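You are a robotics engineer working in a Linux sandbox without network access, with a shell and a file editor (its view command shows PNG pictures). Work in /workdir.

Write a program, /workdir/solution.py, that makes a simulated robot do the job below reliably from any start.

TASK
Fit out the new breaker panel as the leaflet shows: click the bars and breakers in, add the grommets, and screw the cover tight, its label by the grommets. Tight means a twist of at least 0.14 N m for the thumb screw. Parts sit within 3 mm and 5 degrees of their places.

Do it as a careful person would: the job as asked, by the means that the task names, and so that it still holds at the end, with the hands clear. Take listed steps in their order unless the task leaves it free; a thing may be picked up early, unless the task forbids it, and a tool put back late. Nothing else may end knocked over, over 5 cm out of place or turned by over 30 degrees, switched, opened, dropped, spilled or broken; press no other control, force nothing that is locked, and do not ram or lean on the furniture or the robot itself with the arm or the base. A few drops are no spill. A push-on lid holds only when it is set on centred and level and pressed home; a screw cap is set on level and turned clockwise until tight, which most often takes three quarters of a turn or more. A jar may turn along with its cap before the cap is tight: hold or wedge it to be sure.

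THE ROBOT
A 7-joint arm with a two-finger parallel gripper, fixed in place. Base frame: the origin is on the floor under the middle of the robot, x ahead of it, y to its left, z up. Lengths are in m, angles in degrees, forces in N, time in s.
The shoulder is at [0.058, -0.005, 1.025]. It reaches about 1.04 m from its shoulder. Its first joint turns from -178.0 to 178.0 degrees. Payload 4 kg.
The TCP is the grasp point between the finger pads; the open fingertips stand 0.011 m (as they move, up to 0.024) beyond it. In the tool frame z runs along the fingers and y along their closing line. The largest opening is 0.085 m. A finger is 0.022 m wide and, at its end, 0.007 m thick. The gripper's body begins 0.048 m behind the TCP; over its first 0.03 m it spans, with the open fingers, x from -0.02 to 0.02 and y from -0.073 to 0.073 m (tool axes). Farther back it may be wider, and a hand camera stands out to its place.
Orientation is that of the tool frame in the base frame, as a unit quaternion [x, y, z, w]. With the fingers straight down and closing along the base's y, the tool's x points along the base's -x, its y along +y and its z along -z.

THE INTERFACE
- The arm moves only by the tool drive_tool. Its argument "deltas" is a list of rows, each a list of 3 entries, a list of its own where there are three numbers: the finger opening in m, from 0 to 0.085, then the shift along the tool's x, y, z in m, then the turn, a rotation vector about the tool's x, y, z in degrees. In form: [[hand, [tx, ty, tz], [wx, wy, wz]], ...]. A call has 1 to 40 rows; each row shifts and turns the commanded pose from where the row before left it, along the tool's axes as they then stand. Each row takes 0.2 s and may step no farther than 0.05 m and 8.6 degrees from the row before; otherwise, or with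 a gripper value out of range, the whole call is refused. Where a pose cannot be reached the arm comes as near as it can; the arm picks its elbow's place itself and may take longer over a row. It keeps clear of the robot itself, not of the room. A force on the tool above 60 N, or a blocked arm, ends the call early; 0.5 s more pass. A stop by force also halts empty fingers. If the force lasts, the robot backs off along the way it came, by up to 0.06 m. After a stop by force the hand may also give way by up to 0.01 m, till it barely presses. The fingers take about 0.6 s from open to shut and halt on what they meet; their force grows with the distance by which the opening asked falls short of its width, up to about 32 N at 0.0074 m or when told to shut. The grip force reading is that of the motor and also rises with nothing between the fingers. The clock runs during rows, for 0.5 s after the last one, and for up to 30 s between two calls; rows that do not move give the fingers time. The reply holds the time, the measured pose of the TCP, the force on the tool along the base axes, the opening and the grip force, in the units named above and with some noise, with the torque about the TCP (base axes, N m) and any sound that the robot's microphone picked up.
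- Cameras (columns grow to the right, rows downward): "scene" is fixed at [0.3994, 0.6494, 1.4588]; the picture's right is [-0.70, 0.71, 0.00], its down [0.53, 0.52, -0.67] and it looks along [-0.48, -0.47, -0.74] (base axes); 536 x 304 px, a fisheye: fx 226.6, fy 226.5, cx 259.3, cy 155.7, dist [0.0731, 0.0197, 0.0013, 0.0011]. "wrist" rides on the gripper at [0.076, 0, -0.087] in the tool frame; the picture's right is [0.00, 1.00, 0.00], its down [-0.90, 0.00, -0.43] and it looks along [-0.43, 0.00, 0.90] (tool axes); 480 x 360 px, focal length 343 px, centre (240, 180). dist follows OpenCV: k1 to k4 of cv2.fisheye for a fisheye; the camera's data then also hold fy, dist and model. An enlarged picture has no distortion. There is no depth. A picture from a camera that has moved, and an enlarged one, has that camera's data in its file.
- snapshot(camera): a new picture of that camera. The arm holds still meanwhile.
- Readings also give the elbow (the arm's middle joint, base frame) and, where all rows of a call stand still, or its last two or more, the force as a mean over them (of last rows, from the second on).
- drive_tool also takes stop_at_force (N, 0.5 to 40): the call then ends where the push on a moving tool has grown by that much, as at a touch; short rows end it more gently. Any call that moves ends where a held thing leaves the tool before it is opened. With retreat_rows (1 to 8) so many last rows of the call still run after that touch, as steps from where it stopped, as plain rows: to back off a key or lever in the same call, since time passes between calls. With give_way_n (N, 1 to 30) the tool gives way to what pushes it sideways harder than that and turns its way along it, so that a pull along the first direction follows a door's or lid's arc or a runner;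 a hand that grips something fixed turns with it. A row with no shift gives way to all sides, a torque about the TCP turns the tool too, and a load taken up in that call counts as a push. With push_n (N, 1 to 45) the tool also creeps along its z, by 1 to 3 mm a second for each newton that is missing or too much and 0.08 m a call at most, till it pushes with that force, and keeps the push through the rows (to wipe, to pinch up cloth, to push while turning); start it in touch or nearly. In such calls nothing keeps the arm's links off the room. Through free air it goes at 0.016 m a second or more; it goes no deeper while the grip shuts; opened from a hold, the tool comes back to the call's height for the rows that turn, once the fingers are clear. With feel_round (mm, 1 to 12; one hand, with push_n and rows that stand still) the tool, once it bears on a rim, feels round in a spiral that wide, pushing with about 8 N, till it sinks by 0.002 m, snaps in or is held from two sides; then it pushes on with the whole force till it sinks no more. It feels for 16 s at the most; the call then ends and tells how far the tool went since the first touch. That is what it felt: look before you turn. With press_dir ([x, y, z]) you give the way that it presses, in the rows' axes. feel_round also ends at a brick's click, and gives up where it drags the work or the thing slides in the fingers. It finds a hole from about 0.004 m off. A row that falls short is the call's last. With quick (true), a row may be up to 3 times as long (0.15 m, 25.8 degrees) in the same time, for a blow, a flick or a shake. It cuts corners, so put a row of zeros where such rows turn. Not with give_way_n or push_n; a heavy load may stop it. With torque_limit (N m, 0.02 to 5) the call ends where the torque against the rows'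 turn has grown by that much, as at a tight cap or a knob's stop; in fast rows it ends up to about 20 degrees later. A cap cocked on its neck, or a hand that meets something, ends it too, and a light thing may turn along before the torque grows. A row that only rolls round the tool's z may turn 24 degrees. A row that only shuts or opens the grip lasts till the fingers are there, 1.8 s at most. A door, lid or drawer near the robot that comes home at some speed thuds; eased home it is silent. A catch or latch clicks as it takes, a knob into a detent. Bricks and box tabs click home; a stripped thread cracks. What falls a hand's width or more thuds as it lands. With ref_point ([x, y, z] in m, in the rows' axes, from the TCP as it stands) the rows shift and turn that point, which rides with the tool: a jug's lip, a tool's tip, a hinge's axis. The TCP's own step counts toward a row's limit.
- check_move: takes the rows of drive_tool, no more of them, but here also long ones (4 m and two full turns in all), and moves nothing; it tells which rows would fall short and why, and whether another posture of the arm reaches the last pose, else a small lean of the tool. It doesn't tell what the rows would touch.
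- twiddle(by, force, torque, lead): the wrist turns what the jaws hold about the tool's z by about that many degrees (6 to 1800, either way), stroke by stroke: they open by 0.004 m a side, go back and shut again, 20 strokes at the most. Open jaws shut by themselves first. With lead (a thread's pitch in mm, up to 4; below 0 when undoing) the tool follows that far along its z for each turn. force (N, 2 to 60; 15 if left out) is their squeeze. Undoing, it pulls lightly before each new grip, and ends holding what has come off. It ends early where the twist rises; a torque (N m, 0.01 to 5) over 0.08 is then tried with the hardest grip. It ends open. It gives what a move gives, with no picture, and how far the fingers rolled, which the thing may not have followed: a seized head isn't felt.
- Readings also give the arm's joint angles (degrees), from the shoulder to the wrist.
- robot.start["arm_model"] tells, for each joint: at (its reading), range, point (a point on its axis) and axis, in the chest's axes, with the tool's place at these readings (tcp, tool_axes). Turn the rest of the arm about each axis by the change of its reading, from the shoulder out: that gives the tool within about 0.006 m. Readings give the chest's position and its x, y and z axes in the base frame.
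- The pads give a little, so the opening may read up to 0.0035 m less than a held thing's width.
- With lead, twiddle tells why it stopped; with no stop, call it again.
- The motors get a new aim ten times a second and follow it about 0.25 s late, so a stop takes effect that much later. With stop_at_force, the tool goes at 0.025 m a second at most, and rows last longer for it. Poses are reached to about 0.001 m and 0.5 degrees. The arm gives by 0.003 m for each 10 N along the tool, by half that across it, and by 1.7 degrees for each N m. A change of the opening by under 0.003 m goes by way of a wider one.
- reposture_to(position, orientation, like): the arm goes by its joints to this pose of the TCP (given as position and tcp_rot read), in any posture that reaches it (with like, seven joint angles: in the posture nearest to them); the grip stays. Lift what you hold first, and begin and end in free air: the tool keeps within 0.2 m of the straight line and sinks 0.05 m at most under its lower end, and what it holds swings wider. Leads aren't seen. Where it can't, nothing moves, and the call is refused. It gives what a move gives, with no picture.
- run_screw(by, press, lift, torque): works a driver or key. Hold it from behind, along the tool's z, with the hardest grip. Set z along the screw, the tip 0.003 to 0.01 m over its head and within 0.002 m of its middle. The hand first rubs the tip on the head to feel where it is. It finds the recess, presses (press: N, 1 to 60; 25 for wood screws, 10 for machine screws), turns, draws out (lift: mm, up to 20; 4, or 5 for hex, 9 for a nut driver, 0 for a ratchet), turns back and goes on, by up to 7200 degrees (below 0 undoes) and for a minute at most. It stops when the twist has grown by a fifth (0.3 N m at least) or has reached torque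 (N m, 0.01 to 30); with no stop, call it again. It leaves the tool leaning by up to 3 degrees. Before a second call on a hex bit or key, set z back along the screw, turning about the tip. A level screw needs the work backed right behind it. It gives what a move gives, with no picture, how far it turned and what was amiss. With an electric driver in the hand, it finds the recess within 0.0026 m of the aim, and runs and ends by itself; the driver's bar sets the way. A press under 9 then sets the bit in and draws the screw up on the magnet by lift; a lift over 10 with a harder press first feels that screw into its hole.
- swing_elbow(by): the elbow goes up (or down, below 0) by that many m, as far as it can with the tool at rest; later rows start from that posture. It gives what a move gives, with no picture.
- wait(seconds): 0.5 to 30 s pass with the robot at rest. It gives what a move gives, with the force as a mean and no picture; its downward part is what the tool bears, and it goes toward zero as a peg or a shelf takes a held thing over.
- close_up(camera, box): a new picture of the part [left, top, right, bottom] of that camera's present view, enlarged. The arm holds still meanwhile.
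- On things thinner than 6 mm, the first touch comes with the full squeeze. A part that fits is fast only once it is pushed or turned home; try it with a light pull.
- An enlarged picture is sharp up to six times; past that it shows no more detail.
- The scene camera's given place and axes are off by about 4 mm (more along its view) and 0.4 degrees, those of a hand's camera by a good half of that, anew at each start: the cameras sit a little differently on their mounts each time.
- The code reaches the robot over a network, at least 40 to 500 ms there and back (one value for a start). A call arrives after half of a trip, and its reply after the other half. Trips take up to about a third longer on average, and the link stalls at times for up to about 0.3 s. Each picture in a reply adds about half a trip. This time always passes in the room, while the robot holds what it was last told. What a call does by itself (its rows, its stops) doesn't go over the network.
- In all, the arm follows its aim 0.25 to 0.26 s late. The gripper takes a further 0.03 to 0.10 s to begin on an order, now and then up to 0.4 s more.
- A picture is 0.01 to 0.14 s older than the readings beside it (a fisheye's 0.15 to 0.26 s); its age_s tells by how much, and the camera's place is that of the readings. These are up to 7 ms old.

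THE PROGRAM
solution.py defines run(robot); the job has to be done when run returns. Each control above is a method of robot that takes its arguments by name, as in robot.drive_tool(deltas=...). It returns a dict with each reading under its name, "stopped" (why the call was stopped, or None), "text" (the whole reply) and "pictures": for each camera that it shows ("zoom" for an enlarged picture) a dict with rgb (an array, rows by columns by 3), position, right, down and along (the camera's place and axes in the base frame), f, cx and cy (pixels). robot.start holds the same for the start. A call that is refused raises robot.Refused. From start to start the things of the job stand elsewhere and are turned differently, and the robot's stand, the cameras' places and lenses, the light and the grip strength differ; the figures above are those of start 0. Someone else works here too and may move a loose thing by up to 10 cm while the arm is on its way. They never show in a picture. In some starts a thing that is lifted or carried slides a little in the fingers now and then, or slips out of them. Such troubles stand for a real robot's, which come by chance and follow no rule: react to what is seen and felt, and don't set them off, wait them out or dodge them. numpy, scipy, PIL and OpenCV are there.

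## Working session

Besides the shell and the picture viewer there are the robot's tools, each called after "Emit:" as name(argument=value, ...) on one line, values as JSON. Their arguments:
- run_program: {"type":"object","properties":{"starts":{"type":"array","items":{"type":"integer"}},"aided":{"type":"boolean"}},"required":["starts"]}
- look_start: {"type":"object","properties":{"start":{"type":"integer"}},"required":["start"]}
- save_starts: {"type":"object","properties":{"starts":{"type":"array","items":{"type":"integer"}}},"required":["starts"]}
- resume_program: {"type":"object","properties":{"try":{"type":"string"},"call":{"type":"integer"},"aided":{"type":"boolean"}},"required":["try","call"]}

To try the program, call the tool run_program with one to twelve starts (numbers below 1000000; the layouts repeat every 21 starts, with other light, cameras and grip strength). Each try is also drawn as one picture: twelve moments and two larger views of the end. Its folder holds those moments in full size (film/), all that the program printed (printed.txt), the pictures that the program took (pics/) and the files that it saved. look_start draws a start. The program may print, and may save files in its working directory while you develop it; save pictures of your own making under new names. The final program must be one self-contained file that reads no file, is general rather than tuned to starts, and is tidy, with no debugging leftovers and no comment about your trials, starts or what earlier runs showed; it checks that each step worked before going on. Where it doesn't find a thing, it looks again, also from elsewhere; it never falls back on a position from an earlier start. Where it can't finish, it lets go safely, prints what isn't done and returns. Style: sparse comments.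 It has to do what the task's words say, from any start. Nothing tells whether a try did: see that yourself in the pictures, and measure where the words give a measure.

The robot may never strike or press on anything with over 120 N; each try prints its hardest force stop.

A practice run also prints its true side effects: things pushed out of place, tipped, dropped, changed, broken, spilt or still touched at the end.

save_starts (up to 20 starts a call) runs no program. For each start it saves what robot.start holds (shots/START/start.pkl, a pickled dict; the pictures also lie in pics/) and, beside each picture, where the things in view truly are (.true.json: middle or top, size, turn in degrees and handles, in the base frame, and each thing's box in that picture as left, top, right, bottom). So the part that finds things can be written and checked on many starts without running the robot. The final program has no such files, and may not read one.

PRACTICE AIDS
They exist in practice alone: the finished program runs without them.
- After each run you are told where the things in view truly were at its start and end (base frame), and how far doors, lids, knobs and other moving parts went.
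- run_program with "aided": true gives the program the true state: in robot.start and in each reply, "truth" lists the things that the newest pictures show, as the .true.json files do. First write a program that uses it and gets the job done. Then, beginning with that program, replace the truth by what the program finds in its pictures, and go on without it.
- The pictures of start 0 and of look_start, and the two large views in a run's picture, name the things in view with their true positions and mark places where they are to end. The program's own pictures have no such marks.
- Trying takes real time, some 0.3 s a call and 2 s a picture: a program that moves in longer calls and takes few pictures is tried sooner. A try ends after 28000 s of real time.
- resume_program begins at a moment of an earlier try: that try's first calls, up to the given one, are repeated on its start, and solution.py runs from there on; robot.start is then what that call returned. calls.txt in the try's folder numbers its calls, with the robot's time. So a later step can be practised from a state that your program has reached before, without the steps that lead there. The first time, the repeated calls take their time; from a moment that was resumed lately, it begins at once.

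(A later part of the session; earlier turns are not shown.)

```bash
cd /workdir; cat src/c_vision.py; cat dev/lg.sh; ls runs | tail -3; ls runs/$(ls runs | tail -1) | head -20
```

```text
# ---------------------------------------------------------------- pictures

# Colour, share, then mean and spread of log red/green, log blue/green and log brightness, all relative to the table.
TONES = np.array([
    (WOOD, 0, 0.2, -0.03, 0.06, -0.60, 0.03, 0.05, 0.30), (WOOD, 0, 0.8, 0.00, 0.00, 0.00, 0.02, 0.03, 0.14),
    (PALE, 0, 0.8, -0.03, 0.03, 0.43, 0.03, 0.04, 0.13), (PALE, 0, 0.2, -0.10, 0.12, 0.42, 0.02, 0.07, 0.10),
    (PALE, 1, 1.0, 0.02, 0.01, -0.67, 0.03, 0.05, 0.18), (GREY, 0, 1.0, -0.13, 0.22, 0.05, 0.02, 0.03, 0.25),
    (GREY, 1, 0.2, -0.22, 0.27, -0.78, 0.06, 0.05, 0.22), (GREY, 1, 0.8, -0.14, 0.23, -0.38, 0.03, 0.04, 0.23),
    (BLACK, 0, 0.2, -0.13, 0.25, -1.33, 0.03, 0.04, 0.27), (BLACK, 0, 0.8, -0.11, 0.21, -0.54, 0.02, 0.03, 0.25),
    (BLACK, 1, 1.0, -0.06, 0.15, -0.95, 0.04, 0.06, 0.22), (RED, 0, 1.0, 0.53, 0.17, -0.15, 0.27, 0.03, 0.30),
    (RED, 1, 1.0, 0.78, 0.12, -0.84, 0.08, 0.05, 0.16), (BLUE, 0, 1.0, -0.27, 0.58, -0.14, 0.07, 0.10, 0.22),
    (BLUE, 1, 1.0, -0.31, 0.64, -0.85, 0.07, 0.06, 0.22), (YELLOW, 0, 1.0, 0.05, -0.67, 0.07, 0.04, 0.19, 0.15),
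    (YELLOW, 1, 1.0, 0.11, -0.83, -0.53, 0.03, 0.16, 0.20), (GREEN, 0, 1.0, -0.48, -0.09, -0.21, 0.08, 0.06, 0.13),
    (GREEN, 1, 1.0, -0.37, 0.06, -0.95, 0.09, 0.08, 0.41), (WHITE, 0, 1.0, -0.11, 0.19, 0.48, 0.02, 0.03, 0.15),
    (WHITE, 1, 1.0, -0.10, 0.15, 0.18, 0.02, 0.04, 0.35), (BRASS, 0, 0.6, 0.00, -0.20, 0.17, 0.04, 0.06, 0.21),
    (BRASS, 0, 0.4, -0.09, 0.00, 0.43, 0.03, 0.13, 0.15), (BRASS, 1, 0.7, 0.13, -0.34, -0.63, 0.03, 0.08, 0.15),
    (BRASS, 1, 0.3, 0.05, -0.15, -0.34, 0.04, 0.09, 0.29), (STEEL, 0, 0.2, -0.18, 0.27, 0.00, 0.04, 0.05, 0.15),
    (STEEL, 0, 0.8, -0.12, 0.21, 0.37, 0.02, 0.03, 0.27), (STEEL, 1, 0.8, -0.02, 0.04, -0.34, 0.02, 0.04, 0.23),
    (STEEL, 1, 0.2, -0.09, 0.16, 0.04, 0.03, 0.04, 0.33), (OTHER, 0, 0.5, -0.10, 0.10, -0.40, 0.25, 0.30, 0.60),
], np.float32)
TABLE_TONE = np.array([0.14, -0.23, 5.15], np.float32)


def camera_pose(picture):
    u, _, v = np.linalg.svd(np.array([picture['right'], picture['down'], picture['along']], float).T)
    return Pose(picture['position'], u @ v)


def tones_of(rgb):
    r, g, b = np.moveaxis(np.log(rgb.astype(np.float32) + 20), -1, 0)
    return np.stack([r - g, b - g, (r + g + b) / 3], -1)


def table_tone(tones, guess):
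    """The commonest wood-like tone of a picture, or the guess where it shows too little wood."""
    tones = tones[::3, ::3].reshape(-1, 3)
    tone = guess
    for spread in ((0.05, 0.07, 0.3), (0.035, 0.05, 0.2), (0.025, 0.035, 0.15), (0.02, 0.03, 0.12)):
        weights = np.exp(-0.5 * (((tones - tone) / spread) ** 2).sum(1))
        if weights.mean() < 0.008:
            return guess
        tone = (weights @ tones / weights.sum()).astype(np.float32)
    return tone


class View:
    """A wrist picture, prepared for matching. Colours and depths are kept at half size."""

    def __init__(self, picture, arm):
        self.arm, self.tool, self.rgb = arm, arm.reading, picture['rgb']
        self.lens = self.tool.inverse() * camera_pose(picture)
        self.f, self.centre = picture['f'], np.array([picture['cx'], picture['cy']]) - 0.5
        self.size = np.array(self.rgb.shape[1::-1])
        self.fingers = hand_shape(arm.width)[:8].at(arm.pose)
        smooth = cv2.GaussianBlur(self.rgb.astype(np.float32), (0, 0), 0.7)
        dx, dy = cv2.Sobel(smooth, -1, 1, 0, scale=1 / 8), cv2.Sobel(smooth, -1, 0, 1, scale=1 / 8)
        xx, xy, yy = (dx * dx).mean(2), (dx * dy).mean(2), (dy * dy).mean(2)
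        field = np.dstack([xx - yy, 2 * xy]) / (xx + yy + (2.5 + 0.025 * smooth.mean(2)) ** 2)[..., None]
        self.field = cv2.resize(field, None, fx=0.5, fy=0.5, interpolation=cv2.INTER_AREA)
        tones = tones_of(cv2.resize(self.rgb, None, fx=0.5, fy=0.5, interpolation=cv2.INTER_AREA))
        self.tone = table_tone(tones, arm.tone)
        odds = np.zeros((OTHER + 1, 2) + tones.shape[:2], np.float32)
        tones = np.moveaxis(tones - self.tone, -1, 0).copy()
        for colour, side, share, *row in TONES:
            z = sum(((tones[i] - row[i]) / row[i + 3]) ** 2 for i in range(3))
            z = np.square(1 / (1 + z / 9))
            odds[int(colour), int(side)] += share / np.prod(row[3:]) * z * z * z
        self.odds = (odds / odds.sum((0, 1))).astype(np.float16)
        self.depth = self.expected = self.world = None

    @property
    def pose(self):
        return Pose(self.tool.p, self.arm.bias @ self.tool.R) * self.lens * self.arm.mount

    def project(self, points):
        q = self.pose.inverse().of(points)
        return q[..., :2] / np.maximum(q[..., 2:], 1e-3) * self.f + self.centre, q[..., 2]

    def rays(self, pixels):
        return np.concatenate([(pixels - self.centre) / self.f, np.ones(pixels.shape[:-1] + (1,))], -1) @ self.pose.R.T

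    def shows(self, points, margin=0):
        pixels, depth = self.project(points)
        return (depth > 0.03) & np.all((pixels >= margin) & (pixels <= self.size - 1 - margin), -1)

    def expect(self, world):
        """Renders what is known, so that only the rest counts as evidence."""
        self.world, eye = world, self.pose.p
        shape = self.odds.shape[2:]
        rays = self.rays(np.dstack(np.meshgrid(np.arange(shape[1]), np.arange(shape[0]))) * 2 + 0.5)
        self.depth, colours = np.full(shape, 9, np.float32), np.full(shape, OTHER)
        solids = Solids.join([world, self.fingers])
        pixels, depth = self.project(solids.corners())
        low = np.where(depth.min(1, keepdims=True) > 0.01, pixels.min(1) // 2, 0)
        high = np.where(depth.min(1, keepdims=True) > 0.01, pixels.max(1) // 2 + 2, self.size)
        low, high = [np.clip(a, 0, shape[::-1]).astype(int) for a in (low, high)]
        for i in np.nonzero((high > low).all(1) & (depth.max(1) > 0))[0]:
            part = np.s_[low[i, 1]:high[i, 1], low[i, 0]:high[i, 0]]
            far = solids.hit(i, eye, rays[part]) * (i < len(world) or 1e-3)
            nearer = far < self.depth[part]
            self.depth[part][nearer], colours[part][nearer] = far[nearer], solids.colour[i]
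        points = rays * self.depth[..., None]
        normals = np.cross(np.gradient(points, axis=0), np.gradient(points, axis=1))
        self.labels = colours * 2 + (np.abs(unit(normals)[..., 2]) < 0.6)
        self.expected = np.where(colours == OTHER, 0.3, 0).astype(np.float32)
        for label in np.unique(self.labels):
            near = cv2.dilate((self.labels == label).astype(np.uint8), np.ones((3, 3)))
            self.expected = np.maximum(self.expected, near * self.odds[label // 2, label % 2])
        self.depth[[0, -1]], self.depth[:, [0, -1]] = 0, 0
        return self

    def gain(self, colour):
        """By how much each pixel looks more like a top or a side of this colour than like what is expected there."""
        return np.clip(np.log((self.odds[colour].astype(np.float32) + 0.005) / (self.expected + 0.012)) / 2.5, -1, 1)

    def outline(self, shape, pose):
        """The shape's edge rows that the picture can show, moved onto the rounding of the edges."""
        rows, eye = shape.edges, pose.inverse().of(self.pose.p)
        a, b = [np.sum((eye - rows[:, :3]) * rows[:, i:i + 3], 1) for i in (6, 9)]
        seen = np.where(rows[:, 12] > 0, a * b < 0, np.maximum(a, b) > 0.01) & self.shows(pose.of(rows[:, :3]), 4)
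        others = Solids.join([shape.solids.at(pose), self.fingers] + [self.world] * (self.world is not None))
        seen[seen] = ~others.blocks(self.pose.p, pose.of(rows[seen, :3]), 0.001)
        rows, a, b = rows[seen], a[seen, None], b[seen, None]
        n, m = rows[:, 6:9], rows[:, 9:12]
        out = unit(np.where(a * b < 0, n * np.abs(b) + m * np.abs(a), n + m))
        rows[:, :3] += shape.bevel * (out - n - m) * (np.sum(n * m, 1, keepdims=True) < 0.5)
        return rows

    def match(self, rows, pose, reach):
        """For each edge row, the plane through the eye that holds the picture's edge, and its strength.
        Over a long reach the rows first vote on one shift for all."""
        points = pose.of(rows[:, :3])
        pixels, depth = self.project(points)
        along = unit(self.project(points + rows[:, 3:6] @ pose.R.T * 1e-4)[0] - pixels)
        across = along[:, ::-1] * [1, -1]
        scale = self.f / np.median(depth)
        spread, leap = max(min(reach, 0.0015) * scale, 0.9), int(reach * scale * 1.3) * (reach > 0.002)
        steps = np.arange(-int(2 * spread + 1.5 * leap) - 3, int(2 * spread + 1.5 * leap) + 4)
        grid = pixels[:, None, None] + steps[:, None, None] * across[:, None, None] \
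            + np.array([-1.5, 0, 1.5])[:, None] * along[:, None, None]
        grid = grid.reshape(len(rows), -1, 2).astype(np.float32)
        profile = cv2.remap(self.rgb, grid, None, cv2.INTER_LINEAR, borderMode=cv2.BORDER_REPLICATE)
        profile = profile.reshape(len(rows), -1, 3, 3).mean(2)
        slope = np.sqrt(((profile[:, 2:] - profile[:, :-2]) ** 2).mean(-1))
        left, mid, right = slope[:, :-2], slope[:, 1:-1], slope[:, 2:]
        offsets = steps[2:-2] + 0.5 * (left - right) / np.minimum(left - 2 * mid + right, -1e-6)
        strength = mid / (mid + 10 + 0.1 * profile[:, 2:-2].mean(-1)) * ((mid >= left) & (mid > right))
        index, shift = np.arange(len(rows)), 0
        if leap:
            votes = cv2.GaussianBlur(strength, (0, 1), 0.5 + 0.0004 * scale)
            shifts = np.array(list(itertools.product(np.linspace(-leap, leap, 2 * min(leap, 12) + 1), repeat=2)))
            sums = votes[index, (shifts @ across.T).round().astype(int) - steps[2]].sum(1)
            shift = across @ shifts[np.argmax(sums * (1 - 0.05 * (shifts ** 2).sum(1) / leap ** 2))][:, None]
        best = index, np.argmax(strength * np.exp(-0.5 * ((offsets - shift) / spread) ** 2), 1)
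        found = pixels + np.clip(offsets[best], steps[0], steps[-1])[:, None] * across
        return points, unit(np.cross(self.rays(found), self.rays(found + along))), strength[best], depth / self.f


FLAT, FREE = (0.01, 0.01, 1e-5, 1e-5, 1e-5, 0.2), (0.01, 0.01, 0.01, 0.2, 0.2, 0.2)


def align(shape, pose, views, slack, reaches=(3, 2, 1.5, 1, 0.7, 0.5), axes=EYE, calibrate=False):
    """Fits the pose to the pictures' edges, held back by slack (m, rad); also tells how well each edge point fits."""
    outlines = [(view, view.outline(shape, pose)) for view in views]
    outlines = [(view, rows) for view, rows in outlines if len(rows) > 3]
    if not outlines:
        return pose, np.zeros(1)
    arm = views[0].arm
    prior = np.diag(np.r_[slack, (0.003,) * 3 + (0.005,) * 6 if calibrate else ()] ** -2.0)
    for part in np.s_[:3, :3], np.s_[3:6, 3:6]:
        prior[part] = axes @ prior[part] @ axes.T
    total = np.zeros(len(prior))
    if calibrate:
        total[6:] = np.r_[arm.mount.p, np.radians(turn_vector([arm.mount.R, arm.bias])).ravel()]
    for reach in np.array(reaches) * MM:
        H, g, fits = prior, prior @ total, []
        middle = pose.of(shape.middle)
        for view, rows in outlines:
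            points, normals, strength, grain = view.match(rows, pose, reach)
            eye = view.pose
            miss = np.sum(normals * (points - eye.p), 1)
            J = np.c_[normals, np.cross(points - middle, normals)]
            if calibrate:
                J = np.c_[J, -normals @ eye.R, -np.cross(points - eye.p, normals) @ eye.R,
                          -np.cross(points - view.tool.p, normals)]
            weights = strength ** 2 / (1 + (miss / np.maximum(0.7 * reach, 0.6 * grain)) ** 2) ** 2 / (grain + 0.0005) ** 2
            H, g = H + J.T * weights @ J, g + J.T @ (weights * miss)
            fits.append(np.minimum(2.2 * strength, 1) * np.exp(-0.5 * (miss / (0.7 * grain + 0.0004)) ** 2))
        step = -np.linalg.solve(H, g)
        total += step
        R = turn(np.degrees(step[3:6]))
        pose = Pose(middle + step[:3] + R @ (pose.p - middle), R @ pose.R)
        if calibrate:
            arm.mount = arm.mount * Pose(step[6:9], turn(np.degrees(step[9:12])))
            arm.bias = turn(np.degrees(step[12:])) @ arm.bias
    return pose, np.concatenate(fits)


class Evidence:
    """Scores many poses of one shape against some pictures."""

    def __init__(self, shape, views, random):
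        self.shape, self.views, self.random = shape, views, random
        self.gains = [np.array([view.gain(c) for c in shape.colours]) for view in views]

    def pixels(self, view, seen, points):
        q = points.astype(np.float32) @ transposed(seen.R).astype(np.float32) + seen.p[:, None].astype(np.float32)
        scale = np.float32(view.f / 2) / np.maximum(q[..., 2], np.float32(0.01))
        height, width = view.depth.shape
        u = np.clip(q[..., 0] * scale + np.float32(view.centre[0] / 2 + 0.25), 0, width - 1).astype(np.int32)
        v = np.clip(q[..., 1] * scale + np.float32(view.centre[1] / 2 + 0.25), 0, height - 1).astype(np.int32)
        index = v * width + u
        return index, q[..., 2] < view.depth.ravel()[index] + np.float32(0.003), q

    def terms(self, poses, count):
        """Colour evidence, area seen, edge evidence and edge length seen."""
        shape = self.shape
        skin, edges = shape.skin[:count], shape.edges[:count]
        layer = 2 * np.searchsorted(shape.colours, skin[:, 7]) + (poses.R[:, 2] @ skin[:, 3:6].T < 0.6)
        share = skin[:, 6] * shape.skin[:, 6].sum() / skin[:, 6].sum()
        result = np.zeros((4, len(poses)))
        for view, gains in zip(self.views, self.gains):
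            seen = view.pose.inverse() * poses
            n = np.nonzero(view.shows(poses.of([shape.middle])[:, 0], -shape.radius * view.f / 0.25))[0]
            seen = seen[n]
            eye = seen.inverse().p
            far = np.linalg.norm(eye, axis=1)[:, None]

            def facing(rows, i):
                return (eye @ rows[:, i:i + 3].T - np.sum(rows[:, :3] * rows[:, i:i + 3], 1)) / far

            index, free, _ = self.pixels(view, seen, skin[:, :3])
            area = np.maximum(facing(skin, 3), 0) * free
            result[0, n] += (gains.ravel()[index + layer[n] * view.depth.size] * area) @ share
            result[1, n] += area @ share
            index, free, q = self.pixels(view, seen, edges[:, :3])
            a, b = facing(edges, 6), facing(edges, 9)
            free = free * np.where(a * b < 0, 1, (a > 0) * (edges[:, 12] == 0) * 0.7)
            t = edges[:, 3:6].astype(np.float32) @ transposed(seen.R).astype(np.float32)
            du, dv = t[..., 0] * q[..., 2] - q[..., 0] * t[..., 2], t[..., 1] * q[..., 2] - q[..., 1] * t[..., 2]
            field = view.field.reshape(-1, 2)[index]
            agree = (field[..., 0] * (dv * dv - du * du) - 2 * field[..., 1] * du * dv) / (du * du + dv * dv + 1e-12)
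            length = shape.step * len(shape.edges) / len(edges)
            result[2, n] += (agree * free).sum(1) * length
            result[3, n] += free.sum(1) * length
        return result

    def score(self, poses, count=None):
        colour, _, edge, length = self.terms(poses, count)
        return colour + (edge - 0.15 * length) * 1.5 * self.shape.step

    def guesses(self, count, turns, floor, within):
        """Poses that put a random telling point of the shape on a random pixel of its colour."""
        shape, random, poses = self.shape, self.random, []
        anchors = shape.skin[shape.skin[:, 7] == shape.key]
        maps = []
        for view, gains in zip(self.views, self.gains):
            gain = cv2.blur(gains[shape.colours.index(shape.key)].max(0), (2, 2)) * (view.depth > 0.01)
            v, u = np.nonzero(gain > 0.3)
            rays = view.rays(np.c_[u, v] * 2 + 0.5)
            keep = within(view.pose.p + rays * ((floor.level + 0.03 - view.pose.p[2]) / rays[:, 2])[:, None])
            maps.append((rays[keep], gain[v, u][keep] ** 2 / view.f ** 2))
        whole = sum(weights.sum() for _, weights in maps)
        for view, (rays, weights) in zip(self.views, maps):
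            n = int(count * weights.sum() / (whole + 1e-12))
            if n:
                rays, R = rays[random.choice(len(rays), n, p=weights / weights.sum())], turns(n)
                rows = anchors[random.integers(len(anchors), size=(n, 5))]
                facing = -np.einsum('nki,nji,nj->nk', rows[..., 3:6], R, rays) + random.random((n, 5))
                arm = np.einsum('nij,nj->ni', R, rows[np.arange(n), facing.argmax(1), :3])
                height = floor.level - (R[:, 2] @ shape.corners.T).min(1) + floor.spread * random.random(n)
                reach = (height + arm[:, 2] - view.pose.p[2]) / rays[:, 2]
                poses.append(Pose(view.pose.p + rays * reach[:, None] - arm, R))
        return floor.drop(shape, Pose.join(poses)) if poses else None

    def climb(self, poses, floor, tumble):
        """Improves each pose by random steps that grow smaller."""
        shape, random, n, tries = self.shape, self.random, len(poses), 36
        for size in (1, 0.8, 0.6, 0.45, 0.3, 0.2, 0.13, 0.08) * (1 + tumble):
            trial = poses[np.repeat(np.arange(n), tries)]
            spin = random.normal(size=(n * tries, 3)) * [tumble, tumble, 1] * size * min(1.5 / shape.radius ** 0.7, 14)
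            spin[1::tries] = 0, 0, 180
            shift = random.normal(size=(n * tries, 3)) * size * (0.002 + 0.16 * shape.corners.std(0))
            spin[::tries], shift[::tries], shift[1::tries] = 0, 0, 0
            spin[2::3] *= 0.2
            R = turn(spin) @ trial.R
            middle = trial.of([shape.middle])[:, 0] + np.einsum('nij,nj->ni', trial.R, shift)
            trial = floor.drop(shape, Pose(middle - R @ shape.middle, R))
            scores = self.score(trial, 110 if size > 0.25 else 260).reshape(n, tries)
            poses = trial[np.arange(n) * tries + scores.argmax(1)]
        return poses, scores.max(1)

    def search(self, turns, floor, within, count=3000, keep=8, tumble=False):
        """The likeliest poses, the best first."""
        poses = self.guesses(count, turns, floor, within)
        if poses is None:
            return []
        poses = poses[np.argsort(-self.score(poses, 70))[:400]]
        middles, chosen = poses.of([self.shape.middle])[:, 0], []
        for i in range(len(poses)):
            close = np.linalg.norm(middles[chosen] - middles[i], axis=1) < 0.5 * self.shape.radius + 0.005
            alike = self.shape.apart(poses.R[chosen], poses.R[i]) < 25
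            if not (close & alike).any() and close.sum() < 2 + 4 * tumble and len(chosen) < keep:
                chosen.append(i)
        poses, scores = self.climb(poses[chosen], floor, tumble)
        return [poses[i] for i in np.argsort(-scores) if scores[i] > 0]


class Floor:
    """Where a thing comes to rest: on a level, or on the known solids over it."""

    def __init__(self, level, solids=None, centre=None):
        self.level, self.spread, self.heights = level, 0, None
        if solids is not None:
            self.corner = centre[:2] - 0.4
            grid = np.dstack(np.meshgrid(*[np.arange(400) * 0.002 + c for c in self.corner], indexing='ij'))
            self.heights = np.full(grid.shape[:2], level)
            for i, corners in enumerate(solids.corners()):
                low, high = [np.clip((a[:2] - self.corner) / 0.002, 0, 400).astype(int)
                             for a in (corners.min(0), corners.max(0) + 0.002)]
                part, eye = np.s_[low[0]:high[0], low[1]:high[1]], np.r_[corners.mean(0)[:2], level + 50]
                rays = (np.dstack([grid[part], np.full(grid[part].shape[:2], level)]) - eye) / 50
                self.heights[part] = np.maximum(self.heights[part], eye[2] - solids.hit(i, eye, rays))
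            self.heights, self.spread = cv2.erode(self.heights, np.ones((2, 2))), 0.06

    def drop(self, shape, poses):
        lift = self.level - (poses.R[:, 2] @ shape.corners.T).min(1)
        if self.heights is not None:
            points = poses.of(shape.skin[:200, :3])
            cells = np.clip((points[..., :2] - self.corner) / 0.002 + 1, 0, 399).astype(int)
            lift = np.maximum(lift, (self.heights[cells[..., 0], cells[..., 1]] - points[..., 2]).max(1) + poses.p[:, 2])
        return Pose(np.c_[poses.p[:, :2], lift], poses.R)


#!/bin/bash
grep -v " stock\|CHECKP\| carry True\|panel fit\|File \|\^\^\|~~" /workdir/runs/$1/log.txt | sed 's/stopped in row [0-9]*: //; s/; the comm.*//; s/the force on the tool.*/F/; s/ cost / c/; s/0.000115/0/g; s/ breaker//; s/-0\.000/0/g; s/0\.000/0/g; s/\(\.[0-9]\)00/\1/g' | cut -c1-170
017_start22
017_start6
017_start8
calls.txt
film
film.png
keep.pkl
log.txt
notes.pkl
pics
printed.txt
solution.py
start.pkl
state_0.pkl
state_1.pkl
state_10.pkl
state_11.pkl
state_12.pkl
state_13.pkl
state_2.pkl
state_3.pkl
state_4.pkl
state_5.pkl
```

Emit:
run_program(starts=[43,56,61,21,49,29,51,33,34,38,37,41])

```text
start 43: the program ran to its end; ended at 2310 s after 1049 calls; force stops 0; side effects: none; picture: runs/018_start43/film.png
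truly, at the start (base frame, m): cable grommet middle [0.404, -0.424, 0.752], turned 68.0 degrees; cable grommet middle [0.429, -0.525, 0.752], turned -112.0 degrees; cable grommet middle [0.424, -0.575, 0.752], turned -76.0 degrees; panel cover middle [0.508, -0.831, 0.764], turned -123.0 degrees; neutral bar middle [0.329, -0.377, 0.748], turned -87.0 degrees; ground bar middle [0.389, -0.299, 0.748], turned -102.0 degrees; main breaker middle [0.353, -0.183, 0.775], turned -92.0 degrees; double breaker middle [0.338, -0.006, 0.775], turned 171.0 degrees; breaker middle [0.71, -0.24, 0.775], turned 119.0 degrees; breaker middle [0.475, -0.225, 0.775], turned -88.0 degrees; breaker middle [0.521, 0.044, 0.775], turned -164.0 degrees; breaker middle [0.529, -0.053, 0.775], turned -129.0 degrees; breaker middle [0.703, -0.104, 0.775], turned -45.0 degrees; breaker middle [0.555, -0.12, 0.775], turned -99.0 degrees; breaker middle [0.603, -0.179, 0.775], turned -73.0 degrees; breaker middle [0.473, -0.179, 0.775], turned -83.0 degrees
truly, at the end (base frame, m): panel cover middle [0.539, -0.45, 0.818], turned -90.0 degrees; main breaker middle [0.54, -0.355, 0.789], turned -90.0 degrees; double breaker middle [0.54, -0.393, 0.789], turned -90.0 degrees; thumb screw middle [0.622, -0.303, 0.81], turned -90.0 degrees
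The panel is fitted out and its cover is tight.

start 56: the program ran to its end; ended at 376 s after 182 calls; force stops 0; side effects: sub breaker1 on the floor; picture: runs/018_start56/film.png
truly, at the start (base frame, m): cable grommet middle [0.67, 0.013, 0.752], turned -36.0 degrees; cable grommet middle [0.695, -0.037, 0.752], turned -31.0 degrees; panel cover middle [1.017, -0.172, 0.765], turned -51.0 degrees; neutral bar middle [0.581, -0.092, 0.748], turned 134.0 degrees; ground bar middle [0.582, -0.008, 0.748], turned -28.0 degrees; main breaker middle [0.503, 0.119, 0.775], turned 137.0 degrees; double breaker middle [0.398, 0.159, 0.775], turned 7.0 degrees; breaker middle [0.623, 0.25, 0.775], turned -137.0 degrees; breaker middle [0.582, 0.162, 0.775], turned -113.0 degrees; breaker middle [0.341, 0.256, 0.775], turned -38.0 degrees; breaker middle [0.471, 0.262, 0.775], turned -51.0 degrees; breaker middle [0.507, 0.414, 0.775], turned -67.0 degrees; breaker middle [0.629, 0.392, 0.775], turned -74.0 degrees; breaker middle [0.691, 0.293, 0.775], turned 78.0 degrees; breaker middle [0.519, 0.23, 0.775], turned -31.0 degrees; thumb screw middle [0.665, -0.085, 0.754], turned 117.0 degrees
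truly, at the end (base frame, m): cable grommet middle [0.67, 0.013, 0.752], turned -36.0 degrees; cable grommet middle [0.695, -0.037, 0.752], turned -31.0 degrees; cable grommet middle [0.801, -0.181, 0.752], turned -47.0 degrees; panel cover middle [1.017, -0.172, 0.765], turned -51.0 degrees; neutral bar middle [0.817, 0.11, 0.78], turned 135.0 degrees; ground bar middle [0.725, 0.018, 0.78], turned -45.0 degrees; main breaker middle [0.704, 0.131, 0.789], turned -45.0 degrees; double breaker middle [0.606, -0.566, 0.019], turned -8.0 degrees; breaker middle [0.623, 0.25, 0.775], turned -137.0 degrees; breaker middle [0.582, 0.162, 0.775], turned -113.0 degrees; breaker middle [0.341, 0.256, 0.775], turned -38.0 degrees; breaker middle [0.471, 0.262, 0.775], turned -51.0 degrees; breaker middle [0.507, 0.414, 0.775], turned -67.0 degrees; breaker middle [0.629, 0.392, 0.775], turned -74.0 degrees; breaker middle [0.691, 0.293, 0.775], turned 78.0 degrees; breaker middle [0.519, 0.23, 0.775], turned -31.0 degrees
Stopped: a double breaker is nowhere to be found.
Not done: double breaker not fitted, red breaker not fitted, blue breaker not fitted, yellow breaker not fitted, red breaker not fitted, red breaker not fitted, blue breaker not fitted, yellow breaker not fitted, blue breaker not fitted, grommet not fitted, grommet not fitted, grommet not fitted, cover not fitted, thumb screw not fitted, thumb screw not fitted, thumb screw not fitted, thumb screw not fitted.

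start 61: the program ran to its end; ended at 773 s after 437 calls; force stops 0; side effects: none; picture: runs/018_start61/film.png
truly, at the start (base frame, m): cable grommet middle [0.666, -0.017, 0.752], turned 49.0 degrees; cable grommet middle [0.7, -0.079, 0.752], turned 28.0 degrees; cable grommet middle [0.85, -0.082, 0.752], turned 148.0 degrees; panel cover middle [0.946, -0.228, 0.77], turned -143.0 degrees; neutral bar middle [0.558, -0.069, 0.748], turned -44.0 degrees; ground bar middle [0.537, 0.064, 0.748], turned -47.0 degrees; main breaker middle [0.387, 0.207, 0.775], turned -46.0 degrees; double breaker middle [0.342, 0.294, 0.775], turned 177.0 degrees; breaker middle [0.578, 0.336, 0.775], turned -42.0 degrees; breaker middle [0.521, 0.172, 0.775], turned 53.0 degrees; breaker middle [0.486, 0.464, 0.775], turned -34.0 degrees; breaker middle [0.486, 0.326, 0.775], turned -57.0 degrees; breaker middle [0.468, 0.377, 0.775], turned -50.0 degrees; breaker middle [0.668, 0.485, 0.775], turned -117.0 degrees; breaker middle [0.685, 0.318, 0.775], turned -100.0 degrees; breaker middle [0.436, 0.185, 0.775], turned -46.0 degrees
truly, at the end (base frame, m): cable grommet middle [0.666, -0.017, 0.752], turned 49.0 degrees; cable grommet middle [0.7, -0.079, 0.752], turned 28.0 degrees; cable grommet middle [0.85, -0.082, 0.752], turned 148.0 degrees; panel cover middle [0.946, -0.228, 0.77], turned -143.0 degrees; neutral bar middle [0.781, 0.145, 0.78], turned -45.0 degrees; ground bar middle [0.689, 0.053, 0.78], turned -45.0 degrees; main breaker middle [0.668, 0.166, 0.789], turned -45.0 degrees; double breaker middle [0.695, 0.139, 0.789], turned -45.0 degrees; breaker middle [0.715, 0.119, 0.789], turned -45.0 degrees; breaker middle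 [0.729, 0.106, 0.789], turned -46.0 degrees; breaker middle [0.796, 0.039, 0.789], turned -45.0 degrees; breaker middle [0.756, 0.079, 0.789], turned -45.0 degrees; breaker middle [0.769, 0.065, 0.789], turned -45.0 degrees; breaker middle [0.82, 0.087, 0.831], turned -44.0 degrees; breaker middle [0.742, 0.092, 0.789], turned -45.0 degrees; breaker middle [0.782, 0.052, 0.789], turned -45.0 degrees
Stopped: a blue breaker is nowhere to be found.
Not done: blue breaker not fitted, grommet not fitted, grommet not fitted, grommet not fitted, cover not fitted, thumb screw not fitted, thumb screw not fitted, thumb screw not fitted, thumb screw not fitted.

start 21: the program ran to its end; ended at 1287 s after 645 calls; force stops 0; side effects: none; picture: runs/018_start21/film.png
truly, at the start (base frame, m): cable grommet middle [0.657, -0.046, 0.752], turned 147.0 degrees; cable grommet middle [0.729, -0.139, 0.752], turned 179.0 degrees; cable grommet middle [0.806, -0.178, 0.752], turned -140.0 degrees; panel cover middle [0.981, -0.231, 0.77], turned -118.0 degrees; neutral bar middle [0.528, -0.009, 0.748], turned 95.0 degrees; ground bar middle [0.563, 0.06, 0.748], turned -45.0 degrees; main breaker middle [0.421, 0.118, 0.775], turned -71.0 degrees; double breaker middle [0.326, 0.278, 0.775], turned -108.0 degrees; breaker middle [0.628, 0.376, 0.775], turned -51.0 degrees; breaker middle [0.549, 0.161, 0.775], turned 39.0 degrees; breaker middle [0.448, 0.326, 0.775], turned -156.0 degrees; breaker middle [0.414, 0.228, 0.775], turned 152.0 degrees; breaker middle [0.575, 0.485, 0.775], turned -97.0 degrees; breaker middle [0.593, 0.405, 0.775], turned 134.0 degrees; breaker middle [0.693, 0.263, 0.775], turned -173.0 degrees; breaker middle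 [0.566, 0.253, 0.775], turned 17.0 degrees
truly, at the end (base frame, m): cable grommet middle [0.649, 0.054, 0.794], turned 135.0 degrees; cable grommet middle [0.705, -0.002, 0.794], turned 135.0 degrees; cable grommet middle [0.761, -0.059, 0.794], turned 135.0 degrees; panel cover middle [0.528, 0.242, 0.745], turned -146.0 degrees; neutral bar middle [0.817, 0.11, 0.78], turned 135.0 degrees; ground bar middle [0.725, 0.018, 0.78], turned -45.0 degrees; main breaker middle [0.704, 0.131, 0.789], turned -45.0 degrees; double breaker middle [0.73, 0.104, 0.789], turned -45.0 degrees; breaker middle [0.751, 0.084, 0.789], turned -45.0 degrees; breaker middle [0.764, 0.07, 0.789], turned -45.0 degrees; breaker middle [0.831, 0.003, 0.789], turned -45.0 degrees; breaker middle [0.791, 0.043, 0.789], turned -45.0 degrees; breaker middle [0.804, 0.03, 0.789], turned -45.0 degrees; breaker middle [0.845, -0.01, 0.789], turned -45.0 degrees; breaker middle [0.777, 0.057, 0.789], turned -45.0 degrees; breaker middle [0.818, 0.017, 0.789], turned -45.0 degrees
Stopped: the cover could not be fitted.
Not done: cover not fitted, thumb screw not fitted, thumb screw not fitted, thumb screw not fitted, thumb screw not fitted.

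start 49: the program ran to its end; ended at 1770 s after 945 calls; force stops 0; side effects: none; picture: runs/018_start49/film.png
truly, at the start (base frame, m): cable grommet middle [0.381, -0.463, 0.752], turned -130.0 degrees; cable grommet middle [0.402, -0.524, 0.752], turned 72.0 degrees; cable grommet middle [0.404, -0.611, 0.752], turned 33.0 degrees; panel cover middle [0.503, -0.847, 0.752], turned -83.0 degrees; neutral bar middle [0.352, -0.345, 0.748], turned -89.0 degrees; ground bar middle [0.407, -0.359, 0.748], turned -100.0 degrees; main breaker middle [0.332, -0.179, 0.775], turned 167.0 degrees; double breaker middle [0.386, -0.082, 0.775], turned -89.0 degrees; breaker middle [0.704, -0.194, 0.775], turned -92.0 degrees; breaker middle [0.457, -0.231, 0.775], turned -55.0 degrees; breaker middle [0.473, -0.007, 0.775], turned -118.0 degrees; breaker middle [0.57, -0.124, 0.775], turned -10.0 degrees; breaker middle [0.692, -0.004, 0.775], turned 133.0 degrees; breaker middle [0.648, -0.107, 0.775], turned -122.0 degrees; breaker middle [0.647, -0.276, 0.775], turned -148.0 degrees; breaker middle [0.437, -0.134, 0.775], turned -92.0 degrees
truly, at the end (base frame, m): cable grommet middle [0.447, -0.37, 0.794], turned -90.0 degrees; cable grommet middle [0.447, -0.45, 0.794], turned 90.0 degrees; cable grommet middle [0.447, -0.53, 0.794], turned 90.0 degrees; panel cover middle [0.541, -0.45, 0.818], turned -90.0 degrees; main breaker middle [0.54, -0.355, 0.789], turned -90.0 degrees; double breaker middle [0.54, -0.393, 0.789], turned -90.0 degrees; breaker middle [0.54, -0.422, 0.789], turned -90.0 degrees; breaker middle [0.54, -0.441, 0.789], turned -90.0 degrees; breaker middle [0.54, -0.536, 0.789], turned -90.0 degrees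; breaker middle [0.54, -0.479, 0.789], turned -90.0 degrees; breaker middle [0.54, -0.498, 0.789], turned -90.0 degrees; breaker middle [0.54, -0.555, 0.789], turned -90.0 degrees; breaker middle [0.54, -0.46, 0.789], turned -90.0 degrees; breaker middle [0.54, -0.517, 0.789], turned -90.0 degrees; thumb screw middle [0.458, -0.303, 0.81], turned -84.0 degrees; thumb screw middle [0.622, -0.303, 0.81], turned 15.0 degrees
The panel is fitted out and its cover is tight.

start 29: the program ran to its end; ended at 487 s after 280 calls; force stops 0; side effects: none; picture: runs/018_start29/film.png
truly, at the start (base frame, m): cable grommet middle [0.584, 0.14, 0.752], turned 32.0 degrees; cable grommet middle [0.59, 0.079, 0.752], turned 19.0 degrees; cable grommet middle [0.641, 0.115, 0.752], turned 150.0 degrees; panel cover middle [0.856, -0.065, 0.77], turned 38.0 degrees; neutral bar middle [0.391, 0.184, 0.748], turned 137.0 degrees; ground bar middle [0.51, 0.149, 0.748], turned -39.0 degrees; main breaker middle [0.384, 0.299, 0.775], turned -14.0 degrees; double breaker middle [0.198, 0.412, 0.775], turned -131.0 degrees; breaker middle [0.545, 0.513, 0.775], turned -114.0 degrees; breaker middle [0.452, 0.38, 0.775], turned -55.0 degrees; breaker middle [0.269, 0.506, 0.775], turned -23.0 degrees; breaker middle [0.359, 0.449, 0.775], turned -65.0 degrees; breaker middle [0.578, 0.619, 0.775], turned 47.0 degrees; breaker middle [0.47, 0.5, 0.775], turned -144.0 degrees; breaker middle [0.551, 0.407, 0.775], turned 147.0 degrees; breaker middle [0.418, 0.436, 0.775], turned -38.0 degrees
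truly, at the end (base frame, m): cable grommet middle [0.522, 0.157, 0.752], turned 25.0 degrees; cable grommet middle [0.59, 0.079, 0.752], turned 19.0 degrees; cable grommet middle [0.641, 0.115, 0.752], turned 150.0 degrees; panel cover middle [0.856, -0.065, 0.77], turned 38.0 degrees; neutral bar middle [0.711, 0.287, 0.78], turned 135.0 degrees; ground bar middle [0.619, 0.195, 0.78], turned -45.0 degrees; main breaker middle [0.597, 0.308, 0.789], turned -45.0 degrees; double breaker middle [0.624, 0.281, 0.789], turned -45.0 degrees; breaker middle [0.644, 0.261, 0.789], turned -45.0 degrees; breaker middle [0.658, 0.247, 0.789], turned -45.0 degrees; breaker middle [0.269, 0.506, 0.775], turned -23.0 degrees; breaker middle [0.359, 0.449, 0.775], turned -65.0 degrees; breaker middle [0.578, 0.619, 0.775], turned 47.0 degrees; breaker middle [0.47, 0.5, 0.775], turned -144.0 degrees; breaker middle [0.671, 0.234, 0.789], turned -45.0 degrees; breaker middle [0.566, 0.33, 0.782], turned -57.0 degrees
Stopped: a red breaker is nowhere to be found.
Not done: red breaker not fitted, red breaker not fitted, blue breaker not fitted, yellow breaker not fitted, blue breaker not fitted, grommet not fitted, grommet not fitted, grommet not fitted, cover not fitted, thumb screw not fitted, thumb screw not fitted, thumb screw not fitted, thumb screw not fitted.

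start 51: the program ran to its end; ended at 968 s after 326 calls; force stops 0; side effects: none; picture: runs/018_start51/film.png
truly, at the start (base frame, m): cable grommet middle [0.675, 0.101, 0.752], turned -160.0 degrees; cable grommet middle [0.705, 0.062, 0.752], turned -98.0 degrees; cable grommet middle [0.741, 0.018, 0.752], turned -76.0 degrees; panel cover middle [0.916, 0.013, 0.77], turned -136.0 degrees; neutral bar middle [0.499, 0.173, 0.748], turned -47.0 degrees; ground bar middle [0.594, 0.215, 0.748], turned -36.0 degrees; main breaker middle [0.414, 0.315, 0.775], turned -48.0 degrees; double breaker middle [0.351, 0.383, 0.775], turned -82.0 degrees; breaker middle [0.574, 0.531, 0.775], turned 76.0 degrees; breaker middle [0.507, 0.278, 0.775], turned -43.0 degrees; breaker middle [0.282, 0.465, 0.775], turned -145.0 degrees; breaker middle [0.432, 0.466, 0.775], turned -60.0 degrees; breaker middle [0.402, 0.622, 0.775], turned -168.0 degrees; breaker middle [0.517, 0.5, 0.775], turned 33.0 degrees; breaker middle [0.6, 0.44, 0.775], turned 132.0 degrees; breaker middle [0.531, 0.363, 0.775], turned -36.0 degrees
truly, at the end (base frame, m): cable grommet middle [0.677, 0.099, 0.752], turned -152.0 degrees; cable grommet middle [0.705, 0.062, 0.752], turned -98.0 degrees; cable grommet middle [0.741, 0.018, 0.752], turned -76.0 degrees; panel cover middle [0.916, 0.013, 0.77], turned -136.0 degrees; neutral bar middle [0.645, 0.103, 0.748], turned -58.0 degrees; ground bar middle [0.594, 0.215, 0.748], turned -36.0 degrees; main breaker middle [0.414, 0.315, 0.775], turned -48.0 degrees; double breaker middle [0.351, 0.383, 0.775], turned -82.0 degrees; breaker middle [0.574, 0.531, 0.775], turned 76.0 degrees; breaker middle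 [0.507, 0.278, 0.775], turned -43.0 degrees; breaker middle [0.282, 0.465, 0.775], turned -145.0 degrees; breaker middle [0.432, 0.466, 0.775], turned -60.0 degrees; breaker middle [0.402, 0.622, 0.775], turned -168.0 degrees; breaker middle [0.517, 0.5, 0.775], turned 33.0 degrees; breaker middle [0.6, 0.44, 0.775], turned 132.0 degrees; breaker middle [0.531, 0.363, 0.775], turned -36.0 degrees
Stopped: the neutral bar could not be fitted.
Not done: neutral bar not fitted, ground bar not fitted, main breaker not fitted, double breaker not fitted, red breaker not fitted, blue breaker not fitted, yellow breaker not fitted, red breaker not fitted, red breaker not fitted, blue breaker not fitted, yellow breaker not fitted, blue breaker not fitted, grommet not fitted, grommet not fitted, grommet not fitted, cover not fitted, thumb screw not fitted, thumb screw not fitted, thumb screw not fitted, thumb screw not fitted.

start 33: the program ran to its end; ended at 1423 s after 722 calls; force stops 0; side effects: none; picture: runs/018_start33/film.png
truly, at the start (base frame, m): cable grommet middle [0.591, 0.024, 0.752], turned -135.0 degrees; cable grommet middle [0.661, 0.015, 0.752], turned -63.0 degrees; cable grommet middle [0.608, -0.006, 0.752], turned 33.0 degrees; panel cover middle [0.896, -0.129, 0.764], turned -80.0 degrees; neutral bar middle [0.418, 0.12, 0.748], turned -74.0 degrees; ground bar middle [0.535, 0.132, 0.748], turned -35.0 degrees; main breaker middle [0.344, 0.234, 0.775], turned -174.0 degrees; double breaker middle [0.244, 0.386, 0.775], turned -118.0 degrees; breaker middle [0.584, 0.446, 0.775], turned -40.0 degrees; breaker middle [0.458, 0.259, 0.775], turned -30.0 degrees; breaker middle [0.354, 0.462, 0.775], turned 87.0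 degrees; breaker middle [0.401, 0.424, 0.775], turned -45.0 degrees; breaker middle [0.496, 0.619, 0.775], turned -137.0 degrees; breaker middle [0.486, 0.498, 0.775], turned -119.0 degrees; breaker middle [0.498, 0.392, 0.775], turned 167.0 degrees; breaker middle [0.417, 0.339, 0.775], turned -16.0 degrees
truly, at the end (base frame, m): cable grommet middle [0.542, 0.16, 0.794], turned -45.0 degrees; cable grommet middle [0.598, 0.104, 0.794], turned -45.0 degrees; cable grommet middle [0.656, 0.048, 0.794], turned -45.0 degrees; panel cover middle [0.378, 0.574, 0.745], turned -6.0 degrees; neutral bar middle [0.711, 0.216, 0.78], turned -45.0 degrees; ground bar middle [0.619, 0.124, 0.78], turned -45.0 degrees; main breaker middle [0.597, 0.237, 0.789], turned -45.0 degrees; double breaker middle [0.624, 0.21, 0.789], turned -45.0 degrees; breaker middle [0.644, 0.19, 0.789], turned -45.0 degrees; breaker middle [0.658, 0.177, 0.789], turned -45.0 degrees; breaker middle [0.725, 0.11, 0.789], turned -45.0 degrees; breaker middle [0.685, 0.15, 0.789], turned -45.0 degrees; breaker middle [0.698, 0.136, 0.789], turned -45.0 degrees; breaker middle [0.739, 0.096, 0.789], turned -45.0 degrees; breaker middle [0.671, 0.163, 0.789], turned -45.0 degrees; breaker middle [0.712, 0.123, 0.789], turned -45.0 degrees
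Stopped: the cover could not be fitted.
Not done: cover not fitted, thumb screw not fitted, thumb screw not fitted, thumb screw not fitted, thumb screw not fitted.

start 34: the program ran to its end; ended at 1758 s after 836 calls; force stops 0; side effects: none; picture: runs/018_start34/film.png
truly, at the start (base frame, m): cable grommet middle [0.605, 0.075, 0.752], turned 92.0 degrees; cable grommet middle [0.685, -0.11, 0.752], turned -155.0 degrees; panel cover middle [0.951, -0.082, 0.77], turned 42.0 degrees; neutral bar middle [0.49, 0.163, 0.748], turned 125.0 degrees; ground bar middle [0.543, 0.193, 0.748], turned -45.0 degrees; main breaker middle [0.366, 0.245, 0.775], turned -115.0 degrees; double breaker middle [0.251, 0.363, 0.775], turned -62.0 degrees; breaker middle [0.622, 0.469, 0.775], turned -23.0 degrees; breaker middle [0.5, 0.322, 0.775], turned -110.0 degrees; breaker middle [0.335, 0.44, 0.775], turned -44.0 degrees; breaker middle [0.405, 0.398, 0.775], turned -43.0 degrees; breaker middle [0.433, 0.579, 0.775], turned -173.0 degrees; breaker middle [0.546, 0.578, 0.775], turned -58.0 degrees; breaker middle [0.543, 0.407, 0.775], turned 174.0 degrees; breaker middle [0.503, 0.477, 0.775], turned -25.0 degrees; thumb screw middle [0.542, 0.052, 0.754], turned 115.0 degrees
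truly, at the end (base frame, m): cable grommet middle [0.578, 0.196, 0.794], turned 135.0 degrees; cable grommet middle [0.69, 0.083, 0.794], turned -45.0 degrees; cable grommet middle [0.633, 0.139, 0.794], turned -45.0 degrees; panel cover middle [0.7, 0.204, 0.818], turned -45.0 degrees; main breaker middle [0.633, 0.272, 0.789], turned -45.0 degrees; double breaker middle [0.66, 0.246, 0.789], turned -45.0 degrees; breaker middle [0.68, 0.225, 0.789], turned -45.0 degrees; breaker middle [0.693, 0.212, 0.789], turned -45.0 degrees; breaker middle [0.76, 0.145, 0.789], turned -45.0 degrees; breaker middle [0.72, 0.185, 0.789], turned -45.0 degrees; breaker middle [0.734, 0.172, 0.789], turned -45.0 degrees; breaker middle [0.774, 0.131, 0.789], turned -45.0 degrees; breaker middle [0.707, 0.199, 0.789], turned -45.0 degrees; breaker middle [0.747, 0.158, 0.789], turned -45.0 degrees; thumb screw middle [0.654, 0.367, 0.81], turned 47.0 degrees; thumb screw middle [0.538, 0.251, 0.81], turned 123.0 degrees
The panel is fitted out and its cover is tight.

start 38: the program ran to its end; ended at 1493 s after 899 calls; force stops 0; side effects: none; picture: runs/018_start38/film.png
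truly, at the start (base frame, m): cable grommet middle [0.604, 0.101, 0.752], turned -43.0 degrees; cable grommet middle [0.672, 0.057, 0.752], turned -37.0 degrees; panel cover middle [0.88, -0.06, 0.77], turned 45.0 degrees; neutral bar middle [0.418, 0.175, 0.748], turned 171.0 degrees; ground bar middle [0.529, 0.18, 0.748], turned 125.0 degrees; main breaker middle [0.351, 0.274, 0.775], turned -13.0 degrees; double breaker middle [0.288, 0.367, 0.775], turned -158.0 degrees; breaker middle [0.606, 0.439, 0.775], turned 134.0 degrees; breaker middle [0.505, 0.336, 0.775], turned -44.0 degrees; breaker middle [0.361, 0.458, 0.775], turned -93.0 degrees; breaker middle [0.402, 0.389, 0.775], turned -53.0 degrees; breaker middle [0.426, 0.593, 0.775], turned -14.0 degrees; breaker middle [0.623, 0.525, 0.775], turned -58.0 degrees; breaker middle [0.619, 0.383, 0.775], turned -50.0 degrees; breaker middle [0.496, 0.415, 0.775], turned 144.0 degrees; thumb screw middle [0.584, 0.067, 0.754], turned -66.0 degrees
truly, at the end (base frame, m): cable grommet middle [0.578, 0.196, 0.794], turned -45.0 degrees; cable grommet middle [0.634, 0.139, 0.794], turned -45.0 degrees; cable grommet middle [0.69, 0.083, 0.794], turned 135.0 degrees; panel cover middle [0.7, 0.204, 0.818], turned -45.0 degrees; main breaker middle [0.633, 0.272, 0.789], turned -45.0 degrees; double breaker middle [0.66, 0.246, 0.789], turned -45.0 degrees; breaker middle [0.68, 0.225, 0.789], turned -45.0 degrees; breaker middle [0.693, 0.212, 0.789], turned -45.0 degrees; breaker middle [0.76, 0.145, 0.789], turned -45.0 degrees; breaker middle [0.72, 0.185, 0.789], turned -45.0 degrees; breaker middle [0.734, 0.172, 0.789], turned -45.0 degrees; breaker middle [0.774, 0.131, 0.789], turned -45.0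 degrees; breaker middle [0.707, 0.199, 0.789], turned -45.0 degrees; breaker middle [0.747, 0.158, 0.789], turned -45.0 degrees; thumb screw middle [0.538, 0.251, 0.815], turned -42.0 degrees; thumb screw middle [0.646, 0.032, 0.754], turned 18.0 degrees
Stopped: the thumb screw could not be fitted.
Not done: thumb screw not fitted, thumb screw not fitted, thumb screw not fitted, thumb screw not known to be tight.

start 37: the program ran to its end; ended at 1795 s after 906 calls; force stops 0; side effects: none; picture: runs/018_start37/film.png
truly, at the start (base frame, m): cable grommet middle [0.566, 0.077, 0.752], turned -55.0 degrees; cable grommet middle [0.531, 0.123, 0.752], turned 9.0 degrees; cable grommet middle [0.633, 0.012, 0.752], turned -139.0 degrees; panel cover middle [0.831, -0.032, 0.77], turned 51.0 degrees; neutral bar middle [0.36, 0.132, 0.748], turned 122.0 degrees; ground bar middle [0.434, 0.182, 0.748], turned 168.0 degrees; main breaker middle [0.338, 0.273, 0.775], turned -34.0 degrees; double breaker middle [0.206, 0.38, 0.775], turned 34.0 degrees; breaker middle [0.536, 0.58, 0.775], turned 79.0 degrees; breaker middle [0.455, 0.351, 0.775], turned -149.0 degrees; breaker middle [0.2, 0.522, 0.775], turned -122.0 degrees; breaker middle [0.271, 0.487, 0.775], turned 147.0 degrees; breaker middle [0.445, 0.554, 0.775], turned -179.0 degrees; breaker middle [0.453, 0.463, 0.775], turned -31.0 degrees; breaker middle [0.542, 0.447, 0.775], turned -58.0 degrees; breaker middle [0.339, 0.365, 0.775], turned -38.0 degrees
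truly, at the end (base frame, m): cable grommet middle [0.564, 0.139, 0.794], turned -45.0 degrees; cable grommet middle [0.621, 0.083, 0.794], turned -45.0 degrees; panel cover middle [0.629, 0.204, 0.818], turned -45.0 degrees; main breaker middle [0.562, 0.272, 0.789], turned -45.0 degrees; double breaker middle [0.589, 0.245, 0.789], turned -45.0 degrees; breaker middle [0.609, 0.225, 0.789], turned -45.0 degrees; breaker middle [0.623, 0.212, 0.789], turned -45.0 degrees; breaker middle [0.69, 0.145, 0.789], turned -45.0 degrees; breaker middle [0.663, 0.171, 0.789], turned -45.0 degrees; breaker middle [0.649, 0.185, 0.789], turned -45.0 degrees; breaker middle [0.676, 0.158, 0.789], turned -45.0 degrees; breaker middle [0.636, 0.198, 0.789], turned -45.0 degrees; breaker middle [0.703, 0.131, 0.789], turned -45.0 degrees; thumb screw middle [0.675, 0.043, 0.81], turned 22.0 degrees; thumb screw middle [0.791, 0.159, 0.81], turned -152.0 degrees
The panel is fitted out and its cover is tight.

start 41: the program ran to its end; ended at 1535 s after 806 calls; force stops 0; side effects: none; picture: runs/018_start41/film.png
truly, at the start (base frame, m): cable grommet middle [0.365, -0.428, 0.752], turned 171.0 degrees; cable grommet middle [0.372, -0.374, 0.752], turned -96.0 degrees; cable grommet middle [0.327, -0.462, 0.752], turned -2.0 degrees; panel cover middle [0.455, -0.752, 0.77], turned -16.0 degrees; neutral bar middle [0.294, -0.296, 0.748], turned -90.0 degrees; ground bar middle [0.381, -0.238, 0.748], turned -154.0 degrees; main breaker middle [0.287, -0.152, 0.775], turned -114.0 degrees; double breaker middle [0.282, -0.009, 0.775], turned 159.0 degrees; breaker middle [0.566, -0.133, 0.775], turned 109.0 degrees; breaker middle [0.428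, -0.155, 0.775], turned -73.0 degrees; breaker middle [0.372, 0.004, 0.775], turned -177.0 degrees; breaker middle [0.433, 0.023, 0.775], turned 156.0 degrees; breaker middle [0.669, -0.021, 0.775], turned -114.0 degrees; breaker middle [0.522, -0.05, 0.775], turned 135.0 degrees; breaker middle [0.592, -0.234, 0.775], turned -149.0 degrees; breaker middle [0.407, -0.093, 0.775], turned -81.0 degrees
truly, at the end (base frame, m): cable grommet middle [0.397, -0.401, 0.794], turned -90.0 degrees; cable grommet middle [0.398, -0.321, 0.794], turned -90.0 degrees; cable grommet middle [0.397, -0.48, 0.794], turned 90.0 degrees; panel cover middle [0.49, -0.401, 0.818], turned -90.0 degrees; main breaker middle [0.49, -0.305, 0.789], turned -90.0 degrees; double breaker middle [0.49, -0.343, 0.789], turned -89.0 degrees; breaker middle [0.49, -0.372, 0.789], turned -90.0 degrees; breaker middle [0.49, -0.391, 0.789], turned -90.0 degrees; breaker middle [0.49, -0.486, 0.789], turned -90.0 degrees; breaker middle [0.49, -0.448, 0.789], turned -90.0 degrees; breaker middle [0.49, -0.429, 0.789], turned -90.0 degrees; breaker middle [0.49, -0.505, 0.789], turned -90.0 degrees; breaker middle [0.49, -0.41, 0.789], turned -90.0 degrees; breaker middle [0.49, -0.467, 0.789], turned -90.0 degrees; thumb screw middle [0.408, -0.253, 0.81], turned 7.0 degrees; thumb screw middle [0.572, -0.253, 0.81], turned 108.0 degrees
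The panel is fitted out and its cover is tight.
```

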